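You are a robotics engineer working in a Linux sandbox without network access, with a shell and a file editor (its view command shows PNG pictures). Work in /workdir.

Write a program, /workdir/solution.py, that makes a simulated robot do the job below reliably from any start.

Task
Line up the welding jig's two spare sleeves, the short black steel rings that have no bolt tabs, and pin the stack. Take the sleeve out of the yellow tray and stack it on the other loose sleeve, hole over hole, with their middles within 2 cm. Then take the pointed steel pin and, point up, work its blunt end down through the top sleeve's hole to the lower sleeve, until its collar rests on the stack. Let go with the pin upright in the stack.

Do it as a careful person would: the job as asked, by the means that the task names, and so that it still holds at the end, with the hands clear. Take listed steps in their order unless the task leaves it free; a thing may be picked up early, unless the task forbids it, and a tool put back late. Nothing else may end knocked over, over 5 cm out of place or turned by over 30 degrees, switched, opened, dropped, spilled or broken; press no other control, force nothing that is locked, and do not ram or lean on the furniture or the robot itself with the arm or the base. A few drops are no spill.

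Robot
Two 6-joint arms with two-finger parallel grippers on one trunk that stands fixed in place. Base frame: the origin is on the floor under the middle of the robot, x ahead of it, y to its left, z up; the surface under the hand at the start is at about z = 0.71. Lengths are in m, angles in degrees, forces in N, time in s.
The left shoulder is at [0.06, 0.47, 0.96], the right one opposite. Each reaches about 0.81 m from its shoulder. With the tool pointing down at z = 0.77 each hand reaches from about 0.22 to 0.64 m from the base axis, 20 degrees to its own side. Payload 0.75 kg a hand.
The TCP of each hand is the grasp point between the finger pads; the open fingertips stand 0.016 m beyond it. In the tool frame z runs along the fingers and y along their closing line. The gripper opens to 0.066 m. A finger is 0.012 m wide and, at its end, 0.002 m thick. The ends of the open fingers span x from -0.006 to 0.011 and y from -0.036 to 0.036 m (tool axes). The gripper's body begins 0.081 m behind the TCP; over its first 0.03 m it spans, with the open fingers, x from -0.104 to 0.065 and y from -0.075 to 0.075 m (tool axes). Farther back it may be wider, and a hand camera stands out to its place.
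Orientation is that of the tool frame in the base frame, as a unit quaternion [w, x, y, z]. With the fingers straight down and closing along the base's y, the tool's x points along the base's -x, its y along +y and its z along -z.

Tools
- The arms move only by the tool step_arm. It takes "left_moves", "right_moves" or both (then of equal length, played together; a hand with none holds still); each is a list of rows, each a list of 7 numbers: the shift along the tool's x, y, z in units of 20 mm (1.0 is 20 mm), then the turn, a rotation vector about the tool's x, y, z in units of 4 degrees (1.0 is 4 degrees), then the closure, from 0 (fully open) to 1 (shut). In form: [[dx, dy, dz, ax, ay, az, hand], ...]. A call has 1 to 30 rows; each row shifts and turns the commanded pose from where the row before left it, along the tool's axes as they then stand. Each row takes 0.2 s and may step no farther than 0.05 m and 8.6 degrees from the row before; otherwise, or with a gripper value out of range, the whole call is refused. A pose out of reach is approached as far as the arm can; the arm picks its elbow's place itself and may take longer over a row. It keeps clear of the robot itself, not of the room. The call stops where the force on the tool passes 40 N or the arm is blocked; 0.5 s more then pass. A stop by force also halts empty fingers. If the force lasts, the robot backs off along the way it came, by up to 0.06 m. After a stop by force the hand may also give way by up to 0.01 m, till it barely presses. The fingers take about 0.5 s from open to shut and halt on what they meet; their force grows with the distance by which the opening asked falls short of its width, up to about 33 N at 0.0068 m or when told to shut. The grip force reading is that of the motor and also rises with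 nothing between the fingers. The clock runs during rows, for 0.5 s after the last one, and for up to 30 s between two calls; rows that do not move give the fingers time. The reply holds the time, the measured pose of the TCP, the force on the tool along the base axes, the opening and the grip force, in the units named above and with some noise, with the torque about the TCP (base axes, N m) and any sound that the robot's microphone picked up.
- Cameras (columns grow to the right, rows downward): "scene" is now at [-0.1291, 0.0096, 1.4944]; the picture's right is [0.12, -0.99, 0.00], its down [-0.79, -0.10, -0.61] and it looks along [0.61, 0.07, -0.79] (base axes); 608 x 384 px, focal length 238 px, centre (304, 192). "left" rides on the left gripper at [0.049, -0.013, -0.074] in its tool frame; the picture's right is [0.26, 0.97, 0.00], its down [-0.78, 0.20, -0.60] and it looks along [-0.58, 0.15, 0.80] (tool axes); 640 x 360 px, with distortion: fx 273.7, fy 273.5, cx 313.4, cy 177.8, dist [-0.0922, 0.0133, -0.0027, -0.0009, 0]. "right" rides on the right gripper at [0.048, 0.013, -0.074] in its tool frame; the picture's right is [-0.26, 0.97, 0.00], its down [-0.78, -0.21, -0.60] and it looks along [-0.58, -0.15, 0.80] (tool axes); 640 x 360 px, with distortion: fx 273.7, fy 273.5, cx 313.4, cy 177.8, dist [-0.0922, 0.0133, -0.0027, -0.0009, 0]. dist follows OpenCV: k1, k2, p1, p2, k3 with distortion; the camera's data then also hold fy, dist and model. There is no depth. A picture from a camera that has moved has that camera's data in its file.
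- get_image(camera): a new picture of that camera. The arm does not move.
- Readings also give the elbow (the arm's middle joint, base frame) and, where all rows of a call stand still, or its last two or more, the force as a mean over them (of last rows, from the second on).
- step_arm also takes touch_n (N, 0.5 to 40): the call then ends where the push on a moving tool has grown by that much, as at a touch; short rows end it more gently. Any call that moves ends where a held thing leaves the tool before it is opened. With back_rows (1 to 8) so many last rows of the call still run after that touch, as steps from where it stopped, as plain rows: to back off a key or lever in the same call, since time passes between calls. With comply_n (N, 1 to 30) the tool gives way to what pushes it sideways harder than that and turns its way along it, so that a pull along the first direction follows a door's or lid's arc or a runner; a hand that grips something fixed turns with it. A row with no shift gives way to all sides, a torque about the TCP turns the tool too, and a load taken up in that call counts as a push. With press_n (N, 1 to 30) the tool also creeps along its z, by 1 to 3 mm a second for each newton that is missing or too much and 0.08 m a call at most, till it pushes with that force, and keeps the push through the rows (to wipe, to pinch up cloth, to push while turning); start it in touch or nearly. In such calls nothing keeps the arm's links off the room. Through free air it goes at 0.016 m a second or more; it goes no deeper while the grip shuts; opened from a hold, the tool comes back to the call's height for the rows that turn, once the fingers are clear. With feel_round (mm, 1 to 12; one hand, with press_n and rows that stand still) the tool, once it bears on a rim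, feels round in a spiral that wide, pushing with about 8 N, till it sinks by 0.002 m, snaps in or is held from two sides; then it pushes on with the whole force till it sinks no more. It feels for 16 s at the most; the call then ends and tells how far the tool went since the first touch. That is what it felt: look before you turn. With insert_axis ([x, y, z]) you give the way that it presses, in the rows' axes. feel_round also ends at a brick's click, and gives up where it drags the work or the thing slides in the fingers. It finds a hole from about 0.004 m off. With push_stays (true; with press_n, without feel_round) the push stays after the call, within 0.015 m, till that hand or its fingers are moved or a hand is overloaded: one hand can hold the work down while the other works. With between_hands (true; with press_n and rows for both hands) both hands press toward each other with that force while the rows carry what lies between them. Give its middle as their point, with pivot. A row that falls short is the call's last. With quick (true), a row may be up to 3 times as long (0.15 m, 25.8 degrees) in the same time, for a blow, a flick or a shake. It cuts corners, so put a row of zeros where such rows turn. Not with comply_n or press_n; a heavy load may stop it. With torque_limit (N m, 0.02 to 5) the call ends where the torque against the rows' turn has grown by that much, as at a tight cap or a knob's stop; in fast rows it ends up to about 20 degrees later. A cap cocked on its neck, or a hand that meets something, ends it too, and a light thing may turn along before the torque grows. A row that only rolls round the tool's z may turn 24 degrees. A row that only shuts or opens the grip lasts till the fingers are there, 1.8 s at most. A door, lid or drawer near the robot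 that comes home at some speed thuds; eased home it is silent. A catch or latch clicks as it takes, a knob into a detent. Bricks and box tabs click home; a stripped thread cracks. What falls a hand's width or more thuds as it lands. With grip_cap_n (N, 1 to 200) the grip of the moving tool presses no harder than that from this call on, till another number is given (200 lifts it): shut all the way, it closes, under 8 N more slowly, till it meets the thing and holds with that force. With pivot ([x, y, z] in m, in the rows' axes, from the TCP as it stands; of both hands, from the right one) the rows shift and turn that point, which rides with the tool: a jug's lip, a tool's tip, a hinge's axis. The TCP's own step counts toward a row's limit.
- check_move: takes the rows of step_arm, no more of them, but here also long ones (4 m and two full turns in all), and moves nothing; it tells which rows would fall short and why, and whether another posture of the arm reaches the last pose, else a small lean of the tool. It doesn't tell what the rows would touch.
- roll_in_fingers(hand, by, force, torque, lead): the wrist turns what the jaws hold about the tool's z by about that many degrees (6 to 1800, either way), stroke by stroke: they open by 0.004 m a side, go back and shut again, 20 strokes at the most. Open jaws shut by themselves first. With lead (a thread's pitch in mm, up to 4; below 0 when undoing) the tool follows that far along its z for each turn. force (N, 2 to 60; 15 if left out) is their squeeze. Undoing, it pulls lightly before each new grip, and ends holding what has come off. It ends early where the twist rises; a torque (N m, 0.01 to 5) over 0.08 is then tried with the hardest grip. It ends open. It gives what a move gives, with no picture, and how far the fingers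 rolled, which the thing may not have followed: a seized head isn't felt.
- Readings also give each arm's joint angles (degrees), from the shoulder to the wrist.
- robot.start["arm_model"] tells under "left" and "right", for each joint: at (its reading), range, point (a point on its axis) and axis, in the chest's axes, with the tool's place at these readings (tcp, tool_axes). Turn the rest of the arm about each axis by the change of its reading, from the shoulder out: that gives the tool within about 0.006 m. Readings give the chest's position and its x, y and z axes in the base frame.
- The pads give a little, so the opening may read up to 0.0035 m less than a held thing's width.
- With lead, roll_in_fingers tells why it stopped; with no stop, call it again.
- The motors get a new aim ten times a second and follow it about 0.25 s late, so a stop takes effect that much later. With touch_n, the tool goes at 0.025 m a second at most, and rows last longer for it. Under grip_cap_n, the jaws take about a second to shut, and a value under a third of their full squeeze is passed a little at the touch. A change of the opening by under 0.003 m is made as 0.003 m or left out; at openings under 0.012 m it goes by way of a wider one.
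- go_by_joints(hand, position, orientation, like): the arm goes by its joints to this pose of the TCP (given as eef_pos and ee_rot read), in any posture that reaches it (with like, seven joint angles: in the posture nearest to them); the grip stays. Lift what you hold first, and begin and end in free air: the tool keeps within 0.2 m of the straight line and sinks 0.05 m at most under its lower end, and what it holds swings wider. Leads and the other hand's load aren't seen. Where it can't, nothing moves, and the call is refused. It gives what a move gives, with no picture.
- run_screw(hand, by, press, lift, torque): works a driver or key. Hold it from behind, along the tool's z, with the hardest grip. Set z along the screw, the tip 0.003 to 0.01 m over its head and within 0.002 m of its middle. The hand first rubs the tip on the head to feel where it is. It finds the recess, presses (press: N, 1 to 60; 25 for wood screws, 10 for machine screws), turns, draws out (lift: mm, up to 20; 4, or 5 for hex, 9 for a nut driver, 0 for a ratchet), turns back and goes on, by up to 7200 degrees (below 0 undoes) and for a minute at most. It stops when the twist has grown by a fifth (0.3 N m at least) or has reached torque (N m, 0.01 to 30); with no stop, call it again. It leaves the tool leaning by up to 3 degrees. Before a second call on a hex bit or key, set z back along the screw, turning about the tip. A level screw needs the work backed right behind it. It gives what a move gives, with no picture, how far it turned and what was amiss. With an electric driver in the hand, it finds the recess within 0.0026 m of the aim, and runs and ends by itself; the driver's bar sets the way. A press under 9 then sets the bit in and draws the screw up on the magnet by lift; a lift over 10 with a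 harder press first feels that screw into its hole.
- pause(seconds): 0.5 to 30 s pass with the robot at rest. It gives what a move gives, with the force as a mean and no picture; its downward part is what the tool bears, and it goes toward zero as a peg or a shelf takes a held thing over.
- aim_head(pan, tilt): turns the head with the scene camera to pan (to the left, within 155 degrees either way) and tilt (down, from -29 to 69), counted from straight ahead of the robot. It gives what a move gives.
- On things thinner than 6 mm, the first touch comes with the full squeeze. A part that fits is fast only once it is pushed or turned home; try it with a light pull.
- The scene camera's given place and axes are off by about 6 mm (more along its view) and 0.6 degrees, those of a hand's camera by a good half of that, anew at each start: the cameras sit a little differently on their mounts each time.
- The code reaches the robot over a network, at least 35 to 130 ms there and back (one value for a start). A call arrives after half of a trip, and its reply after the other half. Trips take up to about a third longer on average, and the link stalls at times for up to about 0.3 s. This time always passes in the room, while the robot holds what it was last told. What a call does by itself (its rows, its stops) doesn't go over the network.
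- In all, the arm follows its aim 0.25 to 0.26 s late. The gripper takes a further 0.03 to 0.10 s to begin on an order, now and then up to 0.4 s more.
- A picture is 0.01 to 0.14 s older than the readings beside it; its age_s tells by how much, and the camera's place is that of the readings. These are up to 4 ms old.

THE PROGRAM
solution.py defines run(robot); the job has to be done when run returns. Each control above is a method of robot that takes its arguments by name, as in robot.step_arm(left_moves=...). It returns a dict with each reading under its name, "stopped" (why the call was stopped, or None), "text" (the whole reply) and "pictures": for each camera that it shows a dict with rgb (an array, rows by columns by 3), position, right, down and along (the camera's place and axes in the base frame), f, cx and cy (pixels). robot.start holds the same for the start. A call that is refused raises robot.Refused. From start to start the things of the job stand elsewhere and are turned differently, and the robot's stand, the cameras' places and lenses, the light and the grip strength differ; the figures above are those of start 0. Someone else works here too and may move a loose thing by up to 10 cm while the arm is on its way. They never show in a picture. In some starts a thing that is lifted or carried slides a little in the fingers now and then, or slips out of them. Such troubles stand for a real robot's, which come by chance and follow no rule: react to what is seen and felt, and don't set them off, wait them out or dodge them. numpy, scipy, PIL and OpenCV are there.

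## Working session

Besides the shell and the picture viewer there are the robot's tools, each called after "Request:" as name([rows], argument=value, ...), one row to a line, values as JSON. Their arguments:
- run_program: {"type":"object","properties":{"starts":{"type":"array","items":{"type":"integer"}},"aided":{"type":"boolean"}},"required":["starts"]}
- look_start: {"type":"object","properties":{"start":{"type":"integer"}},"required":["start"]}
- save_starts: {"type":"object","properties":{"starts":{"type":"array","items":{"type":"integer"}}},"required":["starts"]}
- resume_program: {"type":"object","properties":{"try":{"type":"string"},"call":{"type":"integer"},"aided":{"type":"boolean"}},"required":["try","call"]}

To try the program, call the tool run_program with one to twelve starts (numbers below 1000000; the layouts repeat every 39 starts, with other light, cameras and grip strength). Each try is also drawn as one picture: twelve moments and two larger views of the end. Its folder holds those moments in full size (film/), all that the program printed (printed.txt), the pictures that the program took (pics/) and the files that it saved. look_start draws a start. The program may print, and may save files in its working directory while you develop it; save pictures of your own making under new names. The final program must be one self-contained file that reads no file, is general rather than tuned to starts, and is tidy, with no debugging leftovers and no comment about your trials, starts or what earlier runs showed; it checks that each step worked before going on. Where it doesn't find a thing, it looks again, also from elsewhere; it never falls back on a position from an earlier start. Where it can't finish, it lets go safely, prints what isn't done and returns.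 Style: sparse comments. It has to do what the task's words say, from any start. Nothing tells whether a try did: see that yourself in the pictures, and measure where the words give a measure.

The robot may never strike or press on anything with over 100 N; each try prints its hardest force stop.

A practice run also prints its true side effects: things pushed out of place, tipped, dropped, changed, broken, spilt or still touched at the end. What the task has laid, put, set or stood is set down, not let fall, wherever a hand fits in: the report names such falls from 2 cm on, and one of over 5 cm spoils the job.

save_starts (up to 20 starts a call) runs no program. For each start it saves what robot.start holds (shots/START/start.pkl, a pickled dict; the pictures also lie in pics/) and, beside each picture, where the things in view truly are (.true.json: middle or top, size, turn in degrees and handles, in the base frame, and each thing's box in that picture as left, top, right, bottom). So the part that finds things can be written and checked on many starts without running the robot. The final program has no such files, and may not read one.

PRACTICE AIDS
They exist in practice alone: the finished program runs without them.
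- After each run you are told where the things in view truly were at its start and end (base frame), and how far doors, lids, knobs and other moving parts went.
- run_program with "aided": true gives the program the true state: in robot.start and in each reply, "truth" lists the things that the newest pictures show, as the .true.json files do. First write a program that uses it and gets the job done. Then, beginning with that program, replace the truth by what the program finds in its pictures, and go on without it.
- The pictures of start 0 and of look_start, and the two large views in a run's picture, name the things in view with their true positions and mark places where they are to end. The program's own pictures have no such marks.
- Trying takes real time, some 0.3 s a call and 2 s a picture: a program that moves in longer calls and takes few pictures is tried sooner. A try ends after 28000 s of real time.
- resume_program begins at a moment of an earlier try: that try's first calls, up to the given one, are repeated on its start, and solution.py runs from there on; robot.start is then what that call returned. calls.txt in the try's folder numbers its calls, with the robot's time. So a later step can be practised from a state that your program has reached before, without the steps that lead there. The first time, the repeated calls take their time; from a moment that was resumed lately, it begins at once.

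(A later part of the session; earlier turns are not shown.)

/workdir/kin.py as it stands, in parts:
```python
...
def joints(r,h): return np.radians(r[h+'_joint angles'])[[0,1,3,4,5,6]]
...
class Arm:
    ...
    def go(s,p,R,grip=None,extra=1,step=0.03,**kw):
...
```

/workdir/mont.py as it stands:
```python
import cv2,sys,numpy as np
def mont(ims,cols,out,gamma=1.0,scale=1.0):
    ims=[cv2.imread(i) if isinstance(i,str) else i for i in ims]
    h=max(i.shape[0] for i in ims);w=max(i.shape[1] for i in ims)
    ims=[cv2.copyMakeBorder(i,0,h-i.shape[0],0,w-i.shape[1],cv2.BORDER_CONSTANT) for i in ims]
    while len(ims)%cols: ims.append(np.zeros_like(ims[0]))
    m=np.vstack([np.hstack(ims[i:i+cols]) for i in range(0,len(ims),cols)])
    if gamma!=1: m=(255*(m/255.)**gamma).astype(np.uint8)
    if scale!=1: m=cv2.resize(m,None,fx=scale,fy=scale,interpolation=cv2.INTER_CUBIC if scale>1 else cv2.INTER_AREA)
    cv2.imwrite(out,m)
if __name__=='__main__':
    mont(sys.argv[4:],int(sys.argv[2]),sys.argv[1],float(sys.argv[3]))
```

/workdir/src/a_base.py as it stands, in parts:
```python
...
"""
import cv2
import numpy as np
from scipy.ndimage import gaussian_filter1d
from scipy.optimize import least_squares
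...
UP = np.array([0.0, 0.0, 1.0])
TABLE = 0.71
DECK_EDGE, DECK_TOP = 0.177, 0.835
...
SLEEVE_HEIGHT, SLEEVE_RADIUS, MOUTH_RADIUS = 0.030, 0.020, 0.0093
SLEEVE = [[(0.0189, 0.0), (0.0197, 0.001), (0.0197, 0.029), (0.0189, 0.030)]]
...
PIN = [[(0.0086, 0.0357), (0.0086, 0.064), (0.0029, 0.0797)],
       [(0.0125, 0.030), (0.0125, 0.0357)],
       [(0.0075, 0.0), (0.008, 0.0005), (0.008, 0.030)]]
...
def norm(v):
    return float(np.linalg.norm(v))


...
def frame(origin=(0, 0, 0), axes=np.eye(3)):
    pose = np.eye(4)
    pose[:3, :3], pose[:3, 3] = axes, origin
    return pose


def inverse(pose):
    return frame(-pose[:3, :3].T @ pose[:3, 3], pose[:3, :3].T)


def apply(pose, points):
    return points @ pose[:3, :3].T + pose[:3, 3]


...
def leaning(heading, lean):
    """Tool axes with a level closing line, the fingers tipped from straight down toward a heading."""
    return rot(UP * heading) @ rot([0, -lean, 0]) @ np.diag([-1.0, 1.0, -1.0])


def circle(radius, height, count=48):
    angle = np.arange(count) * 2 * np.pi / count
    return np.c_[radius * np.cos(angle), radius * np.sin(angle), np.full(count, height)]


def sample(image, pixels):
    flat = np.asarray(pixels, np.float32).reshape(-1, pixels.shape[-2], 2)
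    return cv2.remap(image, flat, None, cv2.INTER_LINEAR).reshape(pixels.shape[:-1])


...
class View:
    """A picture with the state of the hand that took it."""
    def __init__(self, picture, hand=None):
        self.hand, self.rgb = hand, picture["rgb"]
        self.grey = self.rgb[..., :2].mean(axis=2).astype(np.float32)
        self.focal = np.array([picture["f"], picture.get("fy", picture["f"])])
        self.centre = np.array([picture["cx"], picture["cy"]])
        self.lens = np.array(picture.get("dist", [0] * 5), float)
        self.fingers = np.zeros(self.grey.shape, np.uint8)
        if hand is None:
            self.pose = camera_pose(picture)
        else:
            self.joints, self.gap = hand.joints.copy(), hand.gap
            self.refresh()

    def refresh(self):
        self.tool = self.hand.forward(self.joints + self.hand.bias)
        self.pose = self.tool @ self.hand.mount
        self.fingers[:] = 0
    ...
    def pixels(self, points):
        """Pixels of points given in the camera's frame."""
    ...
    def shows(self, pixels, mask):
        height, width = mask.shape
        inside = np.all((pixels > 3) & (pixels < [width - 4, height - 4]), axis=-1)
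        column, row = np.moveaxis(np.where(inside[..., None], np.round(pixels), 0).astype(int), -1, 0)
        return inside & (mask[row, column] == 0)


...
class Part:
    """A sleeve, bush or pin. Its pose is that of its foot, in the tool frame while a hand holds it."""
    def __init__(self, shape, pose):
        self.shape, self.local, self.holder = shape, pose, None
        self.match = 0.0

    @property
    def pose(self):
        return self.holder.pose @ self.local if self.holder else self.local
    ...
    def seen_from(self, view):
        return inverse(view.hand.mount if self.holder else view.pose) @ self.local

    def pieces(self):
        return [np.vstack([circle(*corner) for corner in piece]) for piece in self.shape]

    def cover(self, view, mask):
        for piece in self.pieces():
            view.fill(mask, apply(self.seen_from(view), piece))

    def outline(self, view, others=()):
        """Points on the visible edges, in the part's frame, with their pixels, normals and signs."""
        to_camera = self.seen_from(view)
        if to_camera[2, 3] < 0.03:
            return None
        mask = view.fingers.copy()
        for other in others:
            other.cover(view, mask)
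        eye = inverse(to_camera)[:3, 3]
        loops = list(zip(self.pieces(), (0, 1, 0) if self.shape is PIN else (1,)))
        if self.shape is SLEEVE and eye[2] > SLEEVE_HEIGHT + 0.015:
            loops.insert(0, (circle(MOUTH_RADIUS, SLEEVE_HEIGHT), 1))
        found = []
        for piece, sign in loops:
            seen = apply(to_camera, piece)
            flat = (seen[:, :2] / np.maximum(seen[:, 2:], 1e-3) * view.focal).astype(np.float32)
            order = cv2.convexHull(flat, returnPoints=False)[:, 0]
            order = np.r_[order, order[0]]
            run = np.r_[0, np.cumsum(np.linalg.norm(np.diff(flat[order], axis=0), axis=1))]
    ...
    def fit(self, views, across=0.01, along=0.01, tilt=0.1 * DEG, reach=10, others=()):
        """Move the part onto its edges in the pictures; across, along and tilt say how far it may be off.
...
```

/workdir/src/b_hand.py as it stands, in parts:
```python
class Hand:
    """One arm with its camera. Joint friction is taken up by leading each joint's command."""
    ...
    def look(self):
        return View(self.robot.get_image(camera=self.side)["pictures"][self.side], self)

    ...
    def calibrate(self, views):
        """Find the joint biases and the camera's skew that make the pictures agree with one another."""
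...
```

View /workdir/v/a.png

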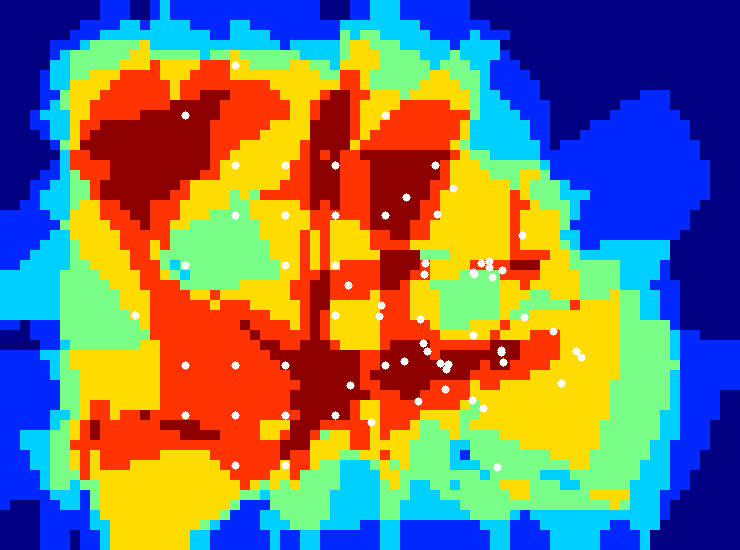

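```bash
cd /workdir; cat > src/d_job.py <<'E'
# Poses (x, y, z, heading, lean) of the left tool that sweep the bench and vary every wrist joint.
SWEEP = [(0.38, 0.17, 0.91, 0, -25), (0.36, 0.15, 0.94, 10, -30), (0.42, 0.14, 0.91, -35, 30),
         (0.41, 0.14, 0.88, -60, -10), (0.24, 0.01, 0.88, -10, -15), (0.29, 0.03, 0.90, -110, -20),
         (0.37, 0.04, 0.88, -115, -15), (0.36, -0.03, 0.87, -120, 30), (0.37, 0.08, 0.87, -105, 30),
         (0.38, 0.31, 0.88, -150, -25), (0.39, 0.34, 0.91, -145, -25), (0.33, 0.27, 0.89, -110, -20)]


def run(robot):
    hand, other = Hand(robot, "left"), Hand(robot, "right")
    other.go(frame((0.3, 0.4 * other.mirror, 1.0), leaning(0, 0)))
    views = []
    for x, y, z, heading, lean in SWEEP:
        hand.go(frame((x, y * hand.mirror, z), leaning(heading * DEG * hand.mirror, lean * DEG)))
        views.append(hand.look())
    print(hand.calibrate(views), np.degrees(hand.bias))
E
cat > shim.py <<'E'


# ---- dev shim ----
import pickle as _pk, time as _time, traceback as _tb, sys as _sys
np.set_printoptions(suppress=True, linewidth=220, precision=2)
_LOG = []
_look, _run, _send = Hand.look, run, Hand.send
_N = {"calls": 0}
def _dev_look(self):
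    d = self.robot.get_image(camera=self.side)
    v = View(d["pictures"][self.side], self)
    v.index = len(_LOG)
    _LOG.append(dict(side=self.side, pic=d["pictures"][self.side], joints=self.joints.copy(), gap=self.gap, truth=d.get("truth"),
                     bias=self.bias.copy(), mount=self.mount.copy(), where=_sys._getframe(1).f_code.co_name, fits=[]))
    return v
Hand.look = _dev_look
_fit = Part.fit
def _dev_fit(self, views, *a, **k):
    m = _fit(self, views, *a, **k)
    if len(views) <= 3:
        for v in views:
            if hasattr(v, "index"):
                _LOG[v.index]["fits"].append(("pin" if self.shape is PIN else "sleeve", self.local.copy(), self.holder is not None, m, id(self)))
    return m
Part.fit = _dev_fit
exec(open("/workdir/devhooks.py").read())
def run(robot):
    try:
        _run(robot)
    except Exception:
        print(_tb.format_exc())
    finally:
        _pk.dump((robot.start, _LOG), open("log.pkl", "wb"))
E
echo "" > devhooks.py
cat > build.sh <<'E'
#!/bin/bash
cd /workdir
python3 - "$@" <<'P'
import glob,sys
s='\n\n\n'.join(open(f).read().strip('\n') for f in sorted(glob.glob('src/[a-x]_*.py')))+'\n'
if 'final' not in sys.argv: s+=open('shim.py').read()
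open('solution.py','w').write(s); compile(s,'solution.py','exec'); print(len(s.splitlines()),'lines')
P
E
chmod +x build.sh; ./build.sh
```

```text
546 lines
```

Request:
run_program(starts=[2,6,13,23,31,32], aided=true)

```text
start 2: the program ran to its end; ended at 30 s after 25 calls; force stops 0; side effects: none; picture: runs/010_start2/film.png
truly, at the start (base frame, m): spare bush middle [0.23, 0.18, 0.729], turned -90.0 degrees; spare bush middle [0.312, -0.146, 0.725], turned -78.0 degrees; locating pin middle [0.43, 0.13, 0.75], turned -90.0 degrees; shim middle [0.4, -0.265, 0.711], turned -65.0 degrees; pin tray middle [0.25, 0.18, 0.727], turned -90.0 degrees; shim middle [0.51, -0.325, 0.712], turned -125.0 degrees; gusset bracket middle [0.55, 0.15, 0.728], turned -78.0 degrees; front right hand clamp middle [0.673, -0.119, 1.195], turned to -0.0 degrees (shut 0.0, open 75.0)
truly, at the end (base frame, m): spare bush middle [0.23, 0.18, 0.729], turned -90.0 degrees; spare bush middle [0.312, -0.146, 0.725], turned -78.0 degrees; locating pin middle [0.43, 0.13, 0.75], turned -90.0 degrees; pin tray middle [0.25, 0.18, 0.727], turned -90.0 degrees; gusset bracket middle [0.55, 0.15, 0.728], turned -78.0 degrees; shim middle [0.4, -0.265, 0.711], turned -65.0 degrees; shim middle [0.51, -0.325, 0.712], turned -125.0 degrees
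truly, parts that move: front right hand clamp turns from 0 (shut) to 75 (open) degrees: -0 at the start, -0 to -0 on the way, -0 at the end
True [-0.   -0.01  0.21  1.4  -1.41  1.67]

start 6: the program ran to its end; ended at 30 s after 25 calls; force stops 0; side effects: none; picture: runs/010_start6/film.png
truly, at the start (base frame, m): spare bush middle [0.33, 0.13, 0.729], turned -90.0 degrees; spare bush middle [0.46, -0.107, 0.725], turned 0.0 degrees; locating pin middle [0.53, 0.08, 0.75], turned -90.0 degrees; pin tray middle [0.35, 0.13, 0.727], turned -90.0 degrees; shim middle [0.5, -0.315, 0.711], turned -65.0 degrees; gusset bracket middle [0.65, 0.1, 0.728], turned -78.0 degrees; shim middle [0.61, -0.375, 0.712], turned -125.0 degrees; front right hand clamp middle [0.773, -0.169, 1.195], turned to -0.0 degrees (shut 0.0, open 75.0)
truly, at the end (base frame, m): spare bush middle [0.33, 0.13, 0.729], turned -90.0 degrees; spare bush middle [0.46, -0.107, 0.725], turned 0.0 degrees; locating pin middle [0.53, 0.08, 0.75], turned -90.0 degrees; pin tray middle [0.35, 0.13, 0.727], turned -90.0 degrees; shim middle [0.5, -0.315, 0.711], turned -65.0 degrees; gusset bracket middle [0.65, 0.1, 0.728], turned -78.0 degrees; shim middle [0.61, -0.375, 0.712], turned -125.0 degrees
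truly, parts that move: front right hand clamp turns from 0 (shut) to 75 (open) degrees: -0 at the start, -0 to -0 on the way, -0 at the end
True [ 0.   -0.02 -0.26 -3.47 -1.37 -1.57]

start 13: the program ran to its end; ended at 31 s after 25 calls; force stops 0; side effects: none; picture: runs/010_start13/film.png
truly, at the start (base frame, m): spare bush middle [0.23, 0.13, 0.729], turned -90.0 degrees; spare bush middle [0.228, -0.082, 0.725], turned -116.0 degrees; locating pin middle [0.43, 0.08, 0.75], turned -90.0 degrees; shim middle [0.4, -0.315, 0.711], turned -65.0 degrees; pin tray middle [0.25, 0.13, 0.727], turned -90.0 degrees; front right hand clamp middle [0.673, -0.169, 1.195], turned to -0.0 degrees (shut 0.0, open 75.0); shim middle [0.51, -0.375, 0.712], turned -125.0 degrees; gusset bracket middle [0.55, 0.1, 0.728], turned -78.0 degrees
truly, at the end (base frame, m): spare bush middle [0.23, 0.13, 0.729], turned -90.0 degrees; spare bush middle [0.228, -0.082, 0.725], turned -116.0 degrees; locating pin middle [0.43, 0.08, 0.75], turned -90.0 degrees; pin tray middle [0.25, 0.13, 0.727], turned -90.0 degrees; shim middle [0.4, -0.315, 0.711], turned -65.0 degrees; gusset bracket middle [0.55, 0.1, 0.728], turned -78.0 degrees; shim middle [0.51, -0.375, 0.712], turned -125.0 degrees; gusset bracket middle [0.45, 0.64, 0.758], turned -90.0 degrees
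truly, parts that move: front right hand clamp turns from 0 (shut) to 75 (open) degrees: -0 at the start, -0 to -0 on the way, -0 at the end
True [-0.   -0.01  0.03  2.1   0.39 -3.3 ]

start 23: the program ran to its end; ended at 31 s after 25 calls; force stops 0; side effects: none; picture: runs/010_start23/film.png
truly, at the start (base frame, m): spare bush middle [0.43, 0.23, 0.729], turned -90.0 degrees; spare bush middle [0.421, -0.059, 0.725], turned 48.0 degrees; locating pin middle [0.63, 0.18, 0.75], turned -90.0 degrees; pin tray middle [0.45, 0.23, 0.727], turned -90.0 degrees
truly, at the end (base frame, m): spare bush middle [0.43, 0.23, 0.729], turned -90.0 degrees; spare bush middle [0.421, -0.059, 0.725], turned 48.0 degrees; locating pin middle [0.63, 0.18, 0.75], turned -90.0 degrees; pin tray middle [0.45, 0.23, 0.727], turned -90.0 degrees
True [-0.   -0.06  0.08 -2.95  2.47  1.2 ]

start 31: the program ran to its end; ended at 33 s after 25 calls; force stops 0; side effects: none; picture: runs/010_start31/film.png
truly, at the start (base frame, m): spare bush middle [0.28, 0.13, 0.729], turned -90.0 degrees; spare bush middle [0.376, -0.005, 0.725], turned 55.0 degrees; locating pin middle [0.48, 0.08, 0.75], turned -90.0 degrees; pin tray middle [0.3, 0.13, 0.727], turned -90.0 degrees; shim middle [0.45, -0.315, 0.711], turned -65.0 degrees; gusset bracket middle [0.6, 0.1, 0.728], turned -78.0 degrees; gusset bracket middle [0.5, 0.64, 0.758], turned -90.0 degrees; shim middle [0.56, -0.375, 0.712], turned -125.0 degrees
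truly, at the end (base frame, m): spare bush middle [0.28, 0.13, 0.729], turned -90.0 degrees; spare bush middle [0.376, -0.005, 0.725], turned 55.0 degrees; locating pin middle [0.48, 0.08, 0.75], turned -90.0 degrees; pin tray middle [0.3, 0.13, 0.727], turned -90.0 degrees; shim middle [0.45, -0.315, 0.711], turned -65.0 degrees; gusset bracket middle [0.6, 0.1, 0.728], turned -78.0 degrees; shim middle [0.56, -0.375, 0.712], turned -125.0 degrees; gusset bracket middle [0.5, 0.64, 0.758], turned -90.0 degrees
True [ 0.    0.03 -0.   -0.47 -2.29 -2.17]

start 32: the program ran to its end; ended at 29 s after 25 calls; force stops 0; side effects: none; picture: runs/010_start32/film.png
truly, at the start (base frame, m): spare bush middle [0.33, 0.03, 0.729], turned -90.0 degrees; spare bush middle [0.378, -0.109, 0.725], turned 85.0 degrees; locating pin middle [0.53, -0.02, 0.75], turned -90.0 degrees; pin tray middle [0.35, 0.03, 0.727], turned -90.0 degrees; gusset bracket middle [0.65, 0.0, 0.728], turned -78.0 degrees; shim middle [0.5, -0.415, 0.711], turned -65.0 degrees
truly, at the end (base frame, m): spare bush middle [0.33, 0.03, 0.729], turned -90.0 degrees; spare bush middle [0.378, -0.109, 0.725], turned 85.0 degrees; locating pin middle [0.53, -0.02, 0.75], turned -90.0 degrees; pin tray middle [0.35, 0.03, 0.727], turned -90.0 degrees; shim middle [0.5, -0.415, 0.711], turned -65.0 degrees; gusset bracket middle [0.55, 0.54, 0.758], turned -90.0 degrees; shim middle [0.61, -0.475, 0.712], turned -125.0 degrees
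True [-0.    0.05  0.13 -3.55  0.09  2.83]
```

```bash
cd /workdir; cat >> off.py <<'E'
def load(run,upto=None):
    start,L=pickle.load(open(run+'/log.pkl','rb')); H={s:Hand(types.SimpleNamespace(start=start),s) for s in('left','right')}; V=[]
    for e in L:
        h=H[e['side']]; h.joints,h.gap,h.bias,h.mount=e['joints'],e['gap'],e['bias'],e['mount']
        v=View(e['pic'],h); v.e=e; V.append(v)
    return start,H,V
def truth(st,name): return [np.array(t['centre']) for t in st['truth'] if t['name']==name]
def surveyed(run):
    import os
    st,H,V=load(run); h=H['left']; f=run+'/cal.pkl'; V=V[:12]
    if os.path.exists(f): h.bias,h.mount=pickle.load(open(f,'rb'))
    else:
        h.bias,h.mount=V[0].e['bias'],V[0].e['mount']; h.calibrate(V); pickle.dump((h.bias,h.mount),open(f,'wb'))
    for v in V: v.refresh()
    return st,h,V
E
cat > t10.py <<'E'
from off import *
ims=[]
for n in (2,6,13,23,31,32):
    st,h,V=surveyed(f'runs/010_start{n}')
    if n==13: mont([v.rgb[:,:,::-1] for v in V],3,'v/b.png',scale=.8)
    xs=np.arange(.70,.15,-.002);ys=np.arange(.40,-.32,-.002)
    G=np.stack(np.meshgrid(xs,ys,indexing='ij')+(np.full((len(xs),len(ys)),.725),),-1)
    S=np.zeros(G.shape[:2]);W=S+1e-6
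    for v in V:
        c=apply(inverse(v.pose),G); px=v.pixels(c); d=np.linalg.norm(c,axis=-1)
        w=v.shows(px,v.fingers)*(c[...,2]>.05)*np.clip((.55-d)/.2,0,1)
        level=np.percentile(v.grey[v.fingers==0],70)
        dark=np.clip((.62-v.grey/level)/.2,0,1).astype(np.float32)
        S+=w*sample(dark,px);W+=w
    ims.append(cv2.cvtColor((255*S/W).astype(np.uint8),cv2.COLOR_GRAY2BGR))
mont(ims,3,'v/a.png',scale=1.5)
E
time python3 t10.py
```

```text
real	0m13.131s
user	0m21.586s
sys	0m0.406s
```

View /workdir/v/a.png

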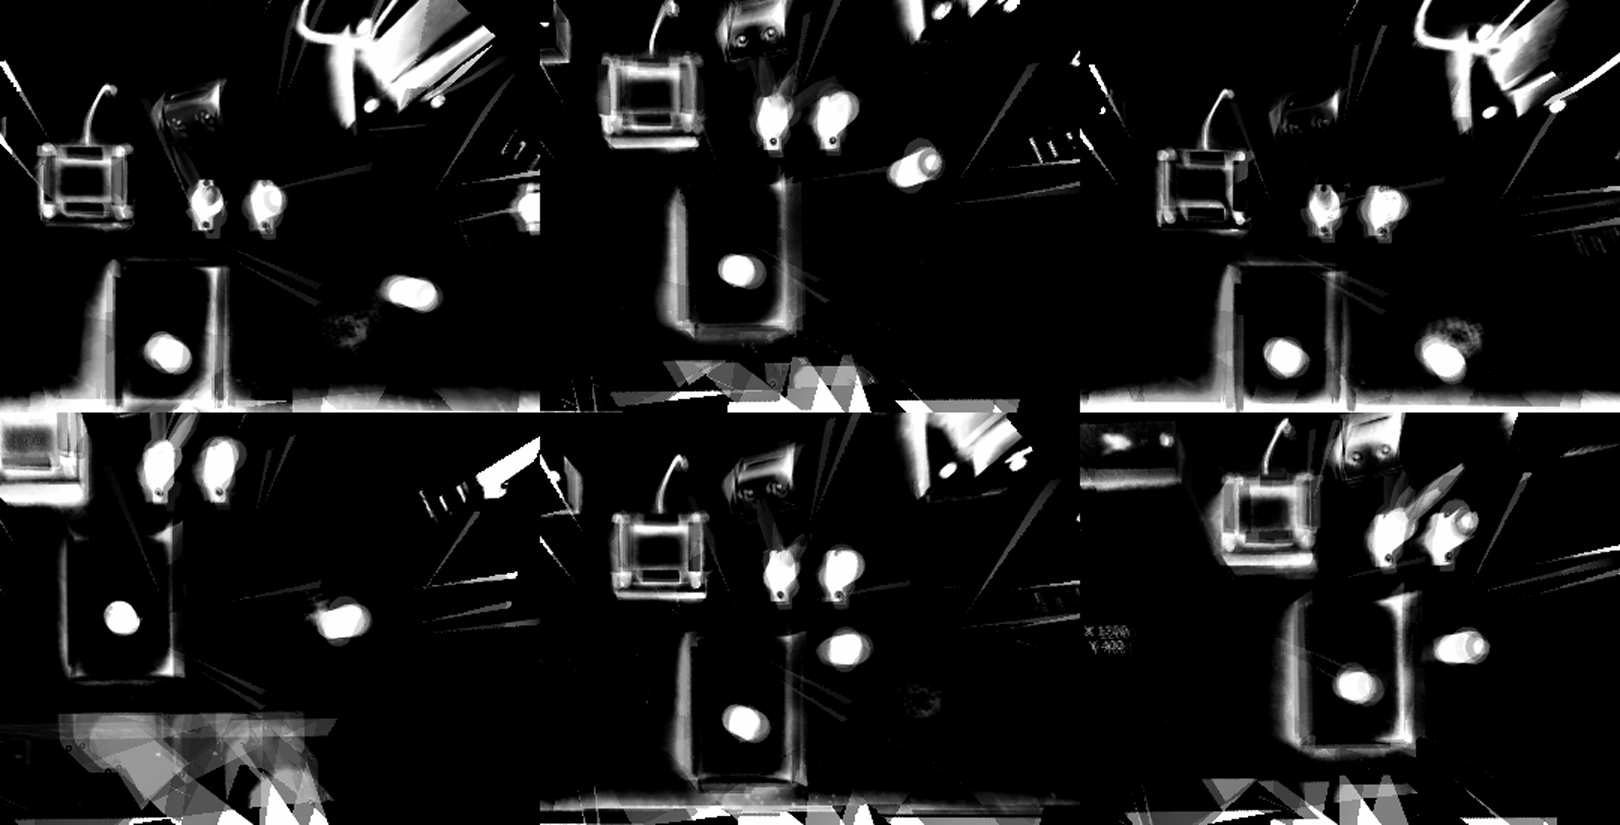

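View /workdir/v/b.png

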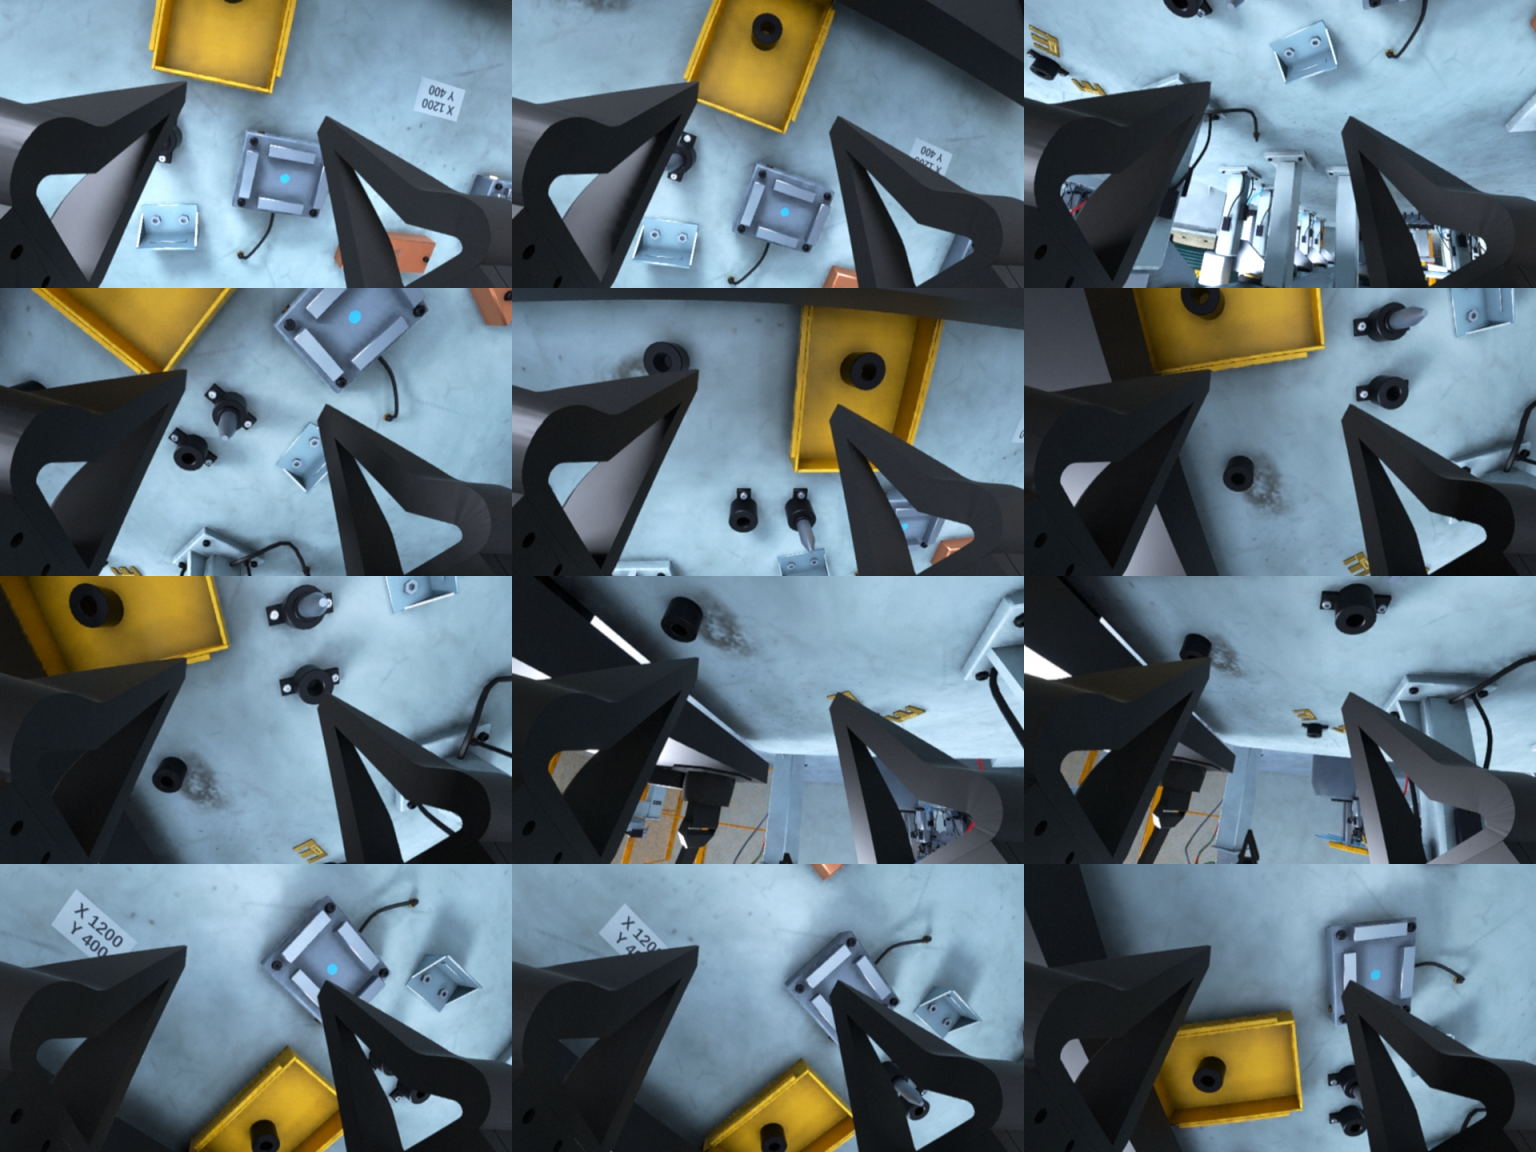

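```bash
cd /workdir; python3 - <<'E'
s=open('src/a_base.py').read()
s=s.replace('''        self.hand, self.rgb = hand, picture["rgb"]
        self.grey = self.rgb[..., :2].mean(axis=2).astype(np.float32)
''','''        self.hand, self.rgb = hand, picture["rgb"]
        red, green, blue = np.moveaxis(self.rgb.astype(np.float32), 2, 0)
        self.grey = (red + green) / 2
        self.yellow = np.clip((np.minimum(red, 1.3 * green) / (blue + 12) - 1.4) / 0.6, 0, 1)
''')
s=s.replace('''            self.refresh()

    def refresh(self):''','''            self.refresh()
        shade = self.grey / np.percentile(self.grey[self.fingers == 0], 70)
        self.dark = np.clip((0.6 - shade) / 0.2, 0, 1) * (1 - self.yellow * (shade > 0.25))

    def refresh(self):''')
open('src/a_base.py','w').write(s)
E
cat > src/c_scene.py <<'E'
def evidence(views, points, layer, parts=()):
    """The mean of a layer ("dark" or "yellow") at points over the views that show them, and its weight."""
    total, weight = 0.0, 1e-6
    for view in views:
        mask = view.fingers.copy()
        for part in parts:
            part.cover(view, mask)
        seen = apply(inverse(view.pose), points)
        pixels = view.pixels(seen)
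        share = view.shows(pixels, mask) * (seen[..., 2] > 0.05) * np.clip((0.55 - np.linalg.norm(seen, axis=-1)) / 0.2, 0, 1)
        total, weight = total + share * sample(getattr(view, layer), pixels), weight + share
    return total / weight, weight


def dark_spots(views, centre, span, height, radius, parts=()):
    """Places within span of the centre where a dark thing of about this radius stands out, best first."""
    cell = 0.003
    steps = np.arange(-span, span, cell)
    grid = np.stack(np.meshgrid(centre[0] + steps, centre[1] + steps, [height], indexing="ij"), axis=-1)[:, :, 0]
    dark, weight = evidence(views, grid, "dark", parts)
    known = np.minimum(weight, 1.0) * (grid[..., 0] > DECK_EDGE)
    distance = cell * np.hypot(*np.mgrid[-16:17, -16:17])

    def mean(inner, outer):
        kernel = ((distance >= inner) & (distance <= outer)).astype(float)
        return cv2.filter2D(dark * known, -1, kernel) / (cv2.filter2D(known, -1, kernel) + 0.1 * kernel.sum())

    score = mean(0, radius) - mean(1.5 * radius, 2.2 * radius)
    peaks = (score == cv2.dilate(score, np.ones((9, 9)))) & (score > 0.25)
    return grid[peaks][np.argsort(-score[peaks])][:16]


def agreement(part, views, others=()):
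    """How well the part matches in the single views, each of which may be a few millimetres off."""
    matches = [Part(part.shape, part.local).fit([view], 0.003, 0.001, reach=4, others=others) for view in views
               if norm(view.pose[:3, 3] - part.foot) < 0.45 and part.share_shown(view, others) > 0.6]
    return float(np.mean(matches)) if matches else 0.0


def find_rings(views, centre, span, held=()):
    """The sleeves and bushes that stand on the bench."""
    rings = []
    for spot in dark_spots(views, centre, span, TABLE + 0.016, SLEEVE_RADIUS, held):
        near = [view for view in views if norm(view.pose[:3, 3] - spot) < 0.45]
        ring = Part(SLEEVE, frame(spot - 0.015 * UP))
        ring.fit(near, along=0.002, reach=14, others=held)
        ring.match = agreement(ring, near, held)
        if ring.match > 0.6 and all(norm(ring.foot - other.foot) > 0.03 for other in rings):
            rings.append(ring)
    return rings


def surroundings(ring, views, layer, radii, parts):
    """A layer's mean on the bench around a ring, in overlapping sectors, and its weight."""
    points = ring.foot + np.array([circle(radius, 0.006) for radius in radii])
    value, weight = evidence(views, points, layer, parts)
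    weight = np.minimum(weight, 1.0)
    total, weight = (uniform_filter1d(x.mean(axis=0), 4, mode="wrap") for x in (value * weight, weight))
    return total / (weight + 0.05), weight


def tab_score(ring, views, parts):
    return surroundings(ring, views, "dark", np.arange(0.024, 0.037, 0.002), parts)[0].max()


def in_tray(ring, views, parts):
    yellow, weight = surroundings(ring, views, "yellow", [0.026, 0.032], parts)
    return np.average(yellow, weights=weight) > 0.6


def pin_in(ring, views):
    """The pin as it would stand in a ring, with its match."""
    pin = Part(PIN, ring.pose.copy())
    pin.socket = ring
    pin.match = agreement(pin, views)
    return pin
E
python3 - <<'E'
s=open('/workdir/src/a_base.py').read()
s=s.replace("from scipy.ndimage import gaussian_filter1d","from scipy.ndimage import gaussian_filter1d, uniform_filter1d")
s=s.replace('''    def outline(self, view, others=()):''','''    def share_shown(self, view, others=()):
        mask = view.fingers.copy()
        for other in others:
            other.cover(view, mask)
        seen = apply(self.seen_from(view), np.vstack(self.pieces()))
        return np.mean(view.shows(view.pixels(seen), mask) & (seen[:, 2] > 0.03))

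    def outline(self, view, others=()):''')
s=s.replace('''        self.match = 0.0

    @property
    def pose''','''        self.match, self.sunk = 0.0, False

    @property
    def pose''')
s=s.replace('''        loops = list(zip(self.pieces(), (0, 1, 0) if self.shape is PIN else (1,)))
''','''        loops = list(zip(self.pieces(), (0, 1, 0) if self.shape is PIN else (1,)))[:2 if self.sunk else 3]
''')
open('/workdir/src/a_base.py','w').write(s)
s=open('/workdir/src/c_scene.py').read()
s=s.replace("pin.socket = ring","pin.sunk = True").replace("Part(part.shape, part.local).fit(","copy(part).fit(")
open('/workdir/src/c_scene.py','w').write(s)
s=open('/workdir/src/a_base.py').read()
s=s.replace("import cv2\n","from copy import copy\n\nimport cv2\n")
open('/workdir/src/a_base.py','w').write(s)
E
cat > t11.py <<'E'
from off import *
for run in sys.argv[1:]:
    st,h,V=surveyed(run); t=time.time()
    R=find_rings(V,(.45,.05),.4); print(run,round(time.time()-t,1))
    T=truth(st,'spare bush')+truth(st,'locating pin')
    for r in R:
        d=min(T,key=lambda c:norm((c-r.foot)[:2]))-r.foot
        print('  ',(r.foot*1000).round(),'err',(d[:2]*1000).round(),'match %.2f tab %.2f pin %.2f'%(r.match,tab_score(r,V,R),pin_in(r,V).match),in_tray(r,V,R))
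E
python3 t11.py runs/010_start*
```

```text
runs/010_start13 1.1
   [225. 127. 710.] err [5. 3.] match 0.92 tab 0.00 pin 0.13 True
   [423.  -6. 708.] err [ 7. 86.] match 0.79 tab 0.71 pin 0.24 False
   [219. -86. 705.] err [9. 4.] match 0.94 tab 0.48 pin 0.24 False
runs/010_start2 1.5
   [231. 176. 711.] err [-1.  4.] match 0.85 tab 0.00 pin 0.20 True
   [430.  46. 709.] err [ 0. 84.] match 0.84 tab 0.59 pin 0.20 False
   [ 311. -148.  708.] err [1. 2.] match 1.00 tab 0.17 pin 0.19 False
runs/010_start23 1.3
   [425. 236. 714.] err [ 5. -6.] match 0.96 tab 0.00 pin 0.30 True
   [420. -54. 712.] err [ 1. -5.] match 0.98 tab 0.46 pin 0.19 False
   [628. 108. 711.] err [ 2. 72.] match 0.84 tab 0.81 pin 0.19 False
   [628. 188. 711.] err [ 2. -8.] match 0.61 tab 0.69 pin 0.86 False
runs/010_start31 1.4
   [385.  -5. 710.] err [-9. -0.] match 0.98 tab 0.02 pin 0.25 False
   [489.   0. 710.] err [-9. 80.] match 0.86 tab 0.69 pin 0.16 False
   [288. 129. 713.] err [-8.  1.] match 0.95 tab 0.00 pin 0.27 True
runs/010_start32 1.9
   [336.  35. 715.] err [-6. -5.] match 0.90 tab 0.03 pin 0.23 True
   [ 387. -103.  714.] err [-9. -6.] match 0.98 tab 0.23 pin 0.24 False
   [539. -92. 712.] err [-9. 72.] match 0.83 tab 0.89 pin 0.33 False
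runs/010_start6 1.6
   [342. 137. 714.] err [-12.  -7.] match 0.95 tab 0.00 pin 0.31 True
   [542.  90. 712.] err [-12. -10.] match 0.62 tab 0.69 pin 0.91 False
   [543.  10. 712.] err [-13.  70.] match 0.87 tab 0.77 pin 0.19 False
   [475. -98. 713.] err [-15.  -9.] match 1.00 tab 0.01 pin 0.20 False
```

```bash
cd /workdir; python3 - <<'E'
s=open('/workdir/src/c_scene.py').read()
s=s.replace('''        ring.match = agreement(ring, near, held)
        if ring.match > 0.6 and''','''        ring.pin = pin_in(ring, near)
        ring.match = agreement(ring, near, [*held, ring.pin] if ring.pin else held)
        if ring.match > (0.4 if ring.pin else 0.65) and''')
s=s.replace('''    """The pin as it would stand in a ring, with its match."""
    pin = Part(PIN, ring.pose.copy())
    pin.sunk = True
    pin.match = agreement(pin, views)
    return pin
''','''    """The pin, if it stands in this ring."""
    pin = Part(PIN, ring.pose.copy())
    pin.sunk = True
    pin.fit(views, 0.004, 0.002, reach=6)
    pin.match = agreement(pin, views)
    return pin if pin.match > 0.6 else None
''')
open('/workdir/src/c_scene.py','w').write(s)
E
cat > t11.py <<'E'
from off import *
ims=[]
for run in sys.argv[1:]:
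    st,h,V=surveyed(run); t=time.time()
    R=find_rings(V,(.45,.05),.4); print(run,round(time.time()-t,1))
    T=truth(st,'spare bush')+truth(st,'locating pin')
    for v in V: v.shade=(v.grey/np.percentile(v.grey[v.fingers==0],70)).astype(np.float32)
    P=R+[r.pin for r in R if r.pin]
    for r in R:
        d=min(T,key=lambda c:norm((c-r.foot)[:2]))-r.foot
        print('  ',(r.foot*1000).round(),'err',(d[:2]*1000).round(),'match %.2f tab %.2f pin %.2f'%(r.match,tab_score(r,V,P),r.pin.match if r.pin else 0),in_tray(r,V,P))
        s=np.arange(.05,-.05,-.0005); G=r.foot+np.stack(np.meshgrid(s,s,[.005],indexing='ij'),-1)[:,:,0]
        e,w=evidence(V,G,'shade',P); im=cv2.cvtColor(np.clip(e*220,0,255).astype(np.uint8),cv2.COLOR_GRAY2BGR); im[w<.01]=(128,0,0); ims.append(im)
mont(ims,8,'v/a.png')
E
python3 t11.py runs/010_start*
```

```text
runs/010_start13 2.1
   [225. 127. 710.] err [5. 3.] match 0.92 tab 0.00 pin 0.00 True
   [423.  -6. 708.] err [ 7. 86.] match 0.79 tab 0.71 pin 0.00 False
   [219. -86. 705.] err [9. 4.] match 0.94 tab 0.48 pin 0.00 False
   [424.  74. 708.] err [6. 6.] match 0.80 tab 0.53 pin 0.83 False
runs/010_start2 2.8
   [231. 176. 711.] err [-1.  4.] match 0.85 tab 0.00 pin 0.00 True
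   [430.  46. 709.] err [ 0. 84.] match 0.84 tab 0.59 pin 0.00 False
   [ 311. -148.  708.] err [1. 2.] match 1.00 tab 0.17 pin 0.00 False
   [431. 125. 707.] err [-1.  5.] match 0.71 tab 0.55 pin 0.70 False
runs/010_start23 2.3
   [425. 236. 714.] err [ 5. -6.] match 0.96 tab 0.00 pin 0.00 True
   [420. -54. 712.] err [ 1. -5.] match 0.98 tab 0.46 pin 0.00 False
   [628. 108. 711.] err [ 2. 72.] match 0.84 tab 0.81 pin 0.00 False
   [628. 188. 711.] err [ 2. -8.] match 0.79 tab 0.69 pin 0.86 False
runs/010_start31 2.5
   [385.  -5. 710.] err [-9. -0.] match 0.98 tab 0.02 pin 0.00 False
   [489.   0. 710.] err [-9. 80.] match 0.86 tab 0.69 pin 0.00 False
   [288. 129. 713.] err [-8.  1.] match 0.95 tab 0.00 pin 0.00 True
   [488.  80. 710.] err [-8.  0.] match 0.78 tab 0.58 pin 0.90 False
runs/010_start32 3.5
   [336.  35. 715.] err [-6. -5.] match 0.90 tab 0.03 pin 0.00 True
   [ 387. -103.  714.] err [-9. -6.] match 0.98 tab 0.23 pin 0.00 False
   [538. -12. 711.] err [-8. -8.] match 0.75 tab 0.80 pin 0.87 False
   [539. -92. 712.] err [-9. 72.] match 0.83 tab 0.89 pin 0.00 False
runs/010_start6 3.2
   [342. 137. 714.] err [-12.  -7.] match 0.95 tab 0.00 pin 0.00 True
   [542.  90. 712.] err [-12. -10.] match 0.81 tab 0.69 pin 0.91 False
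   [543.  10. 712.] err [-13.  70.] match 0.87 tab 0.77 pin 0.00 False
   [475. -98. 713.] err [-15.  -9.] match 1.00 tab 0.01 pin 0.00 False
```

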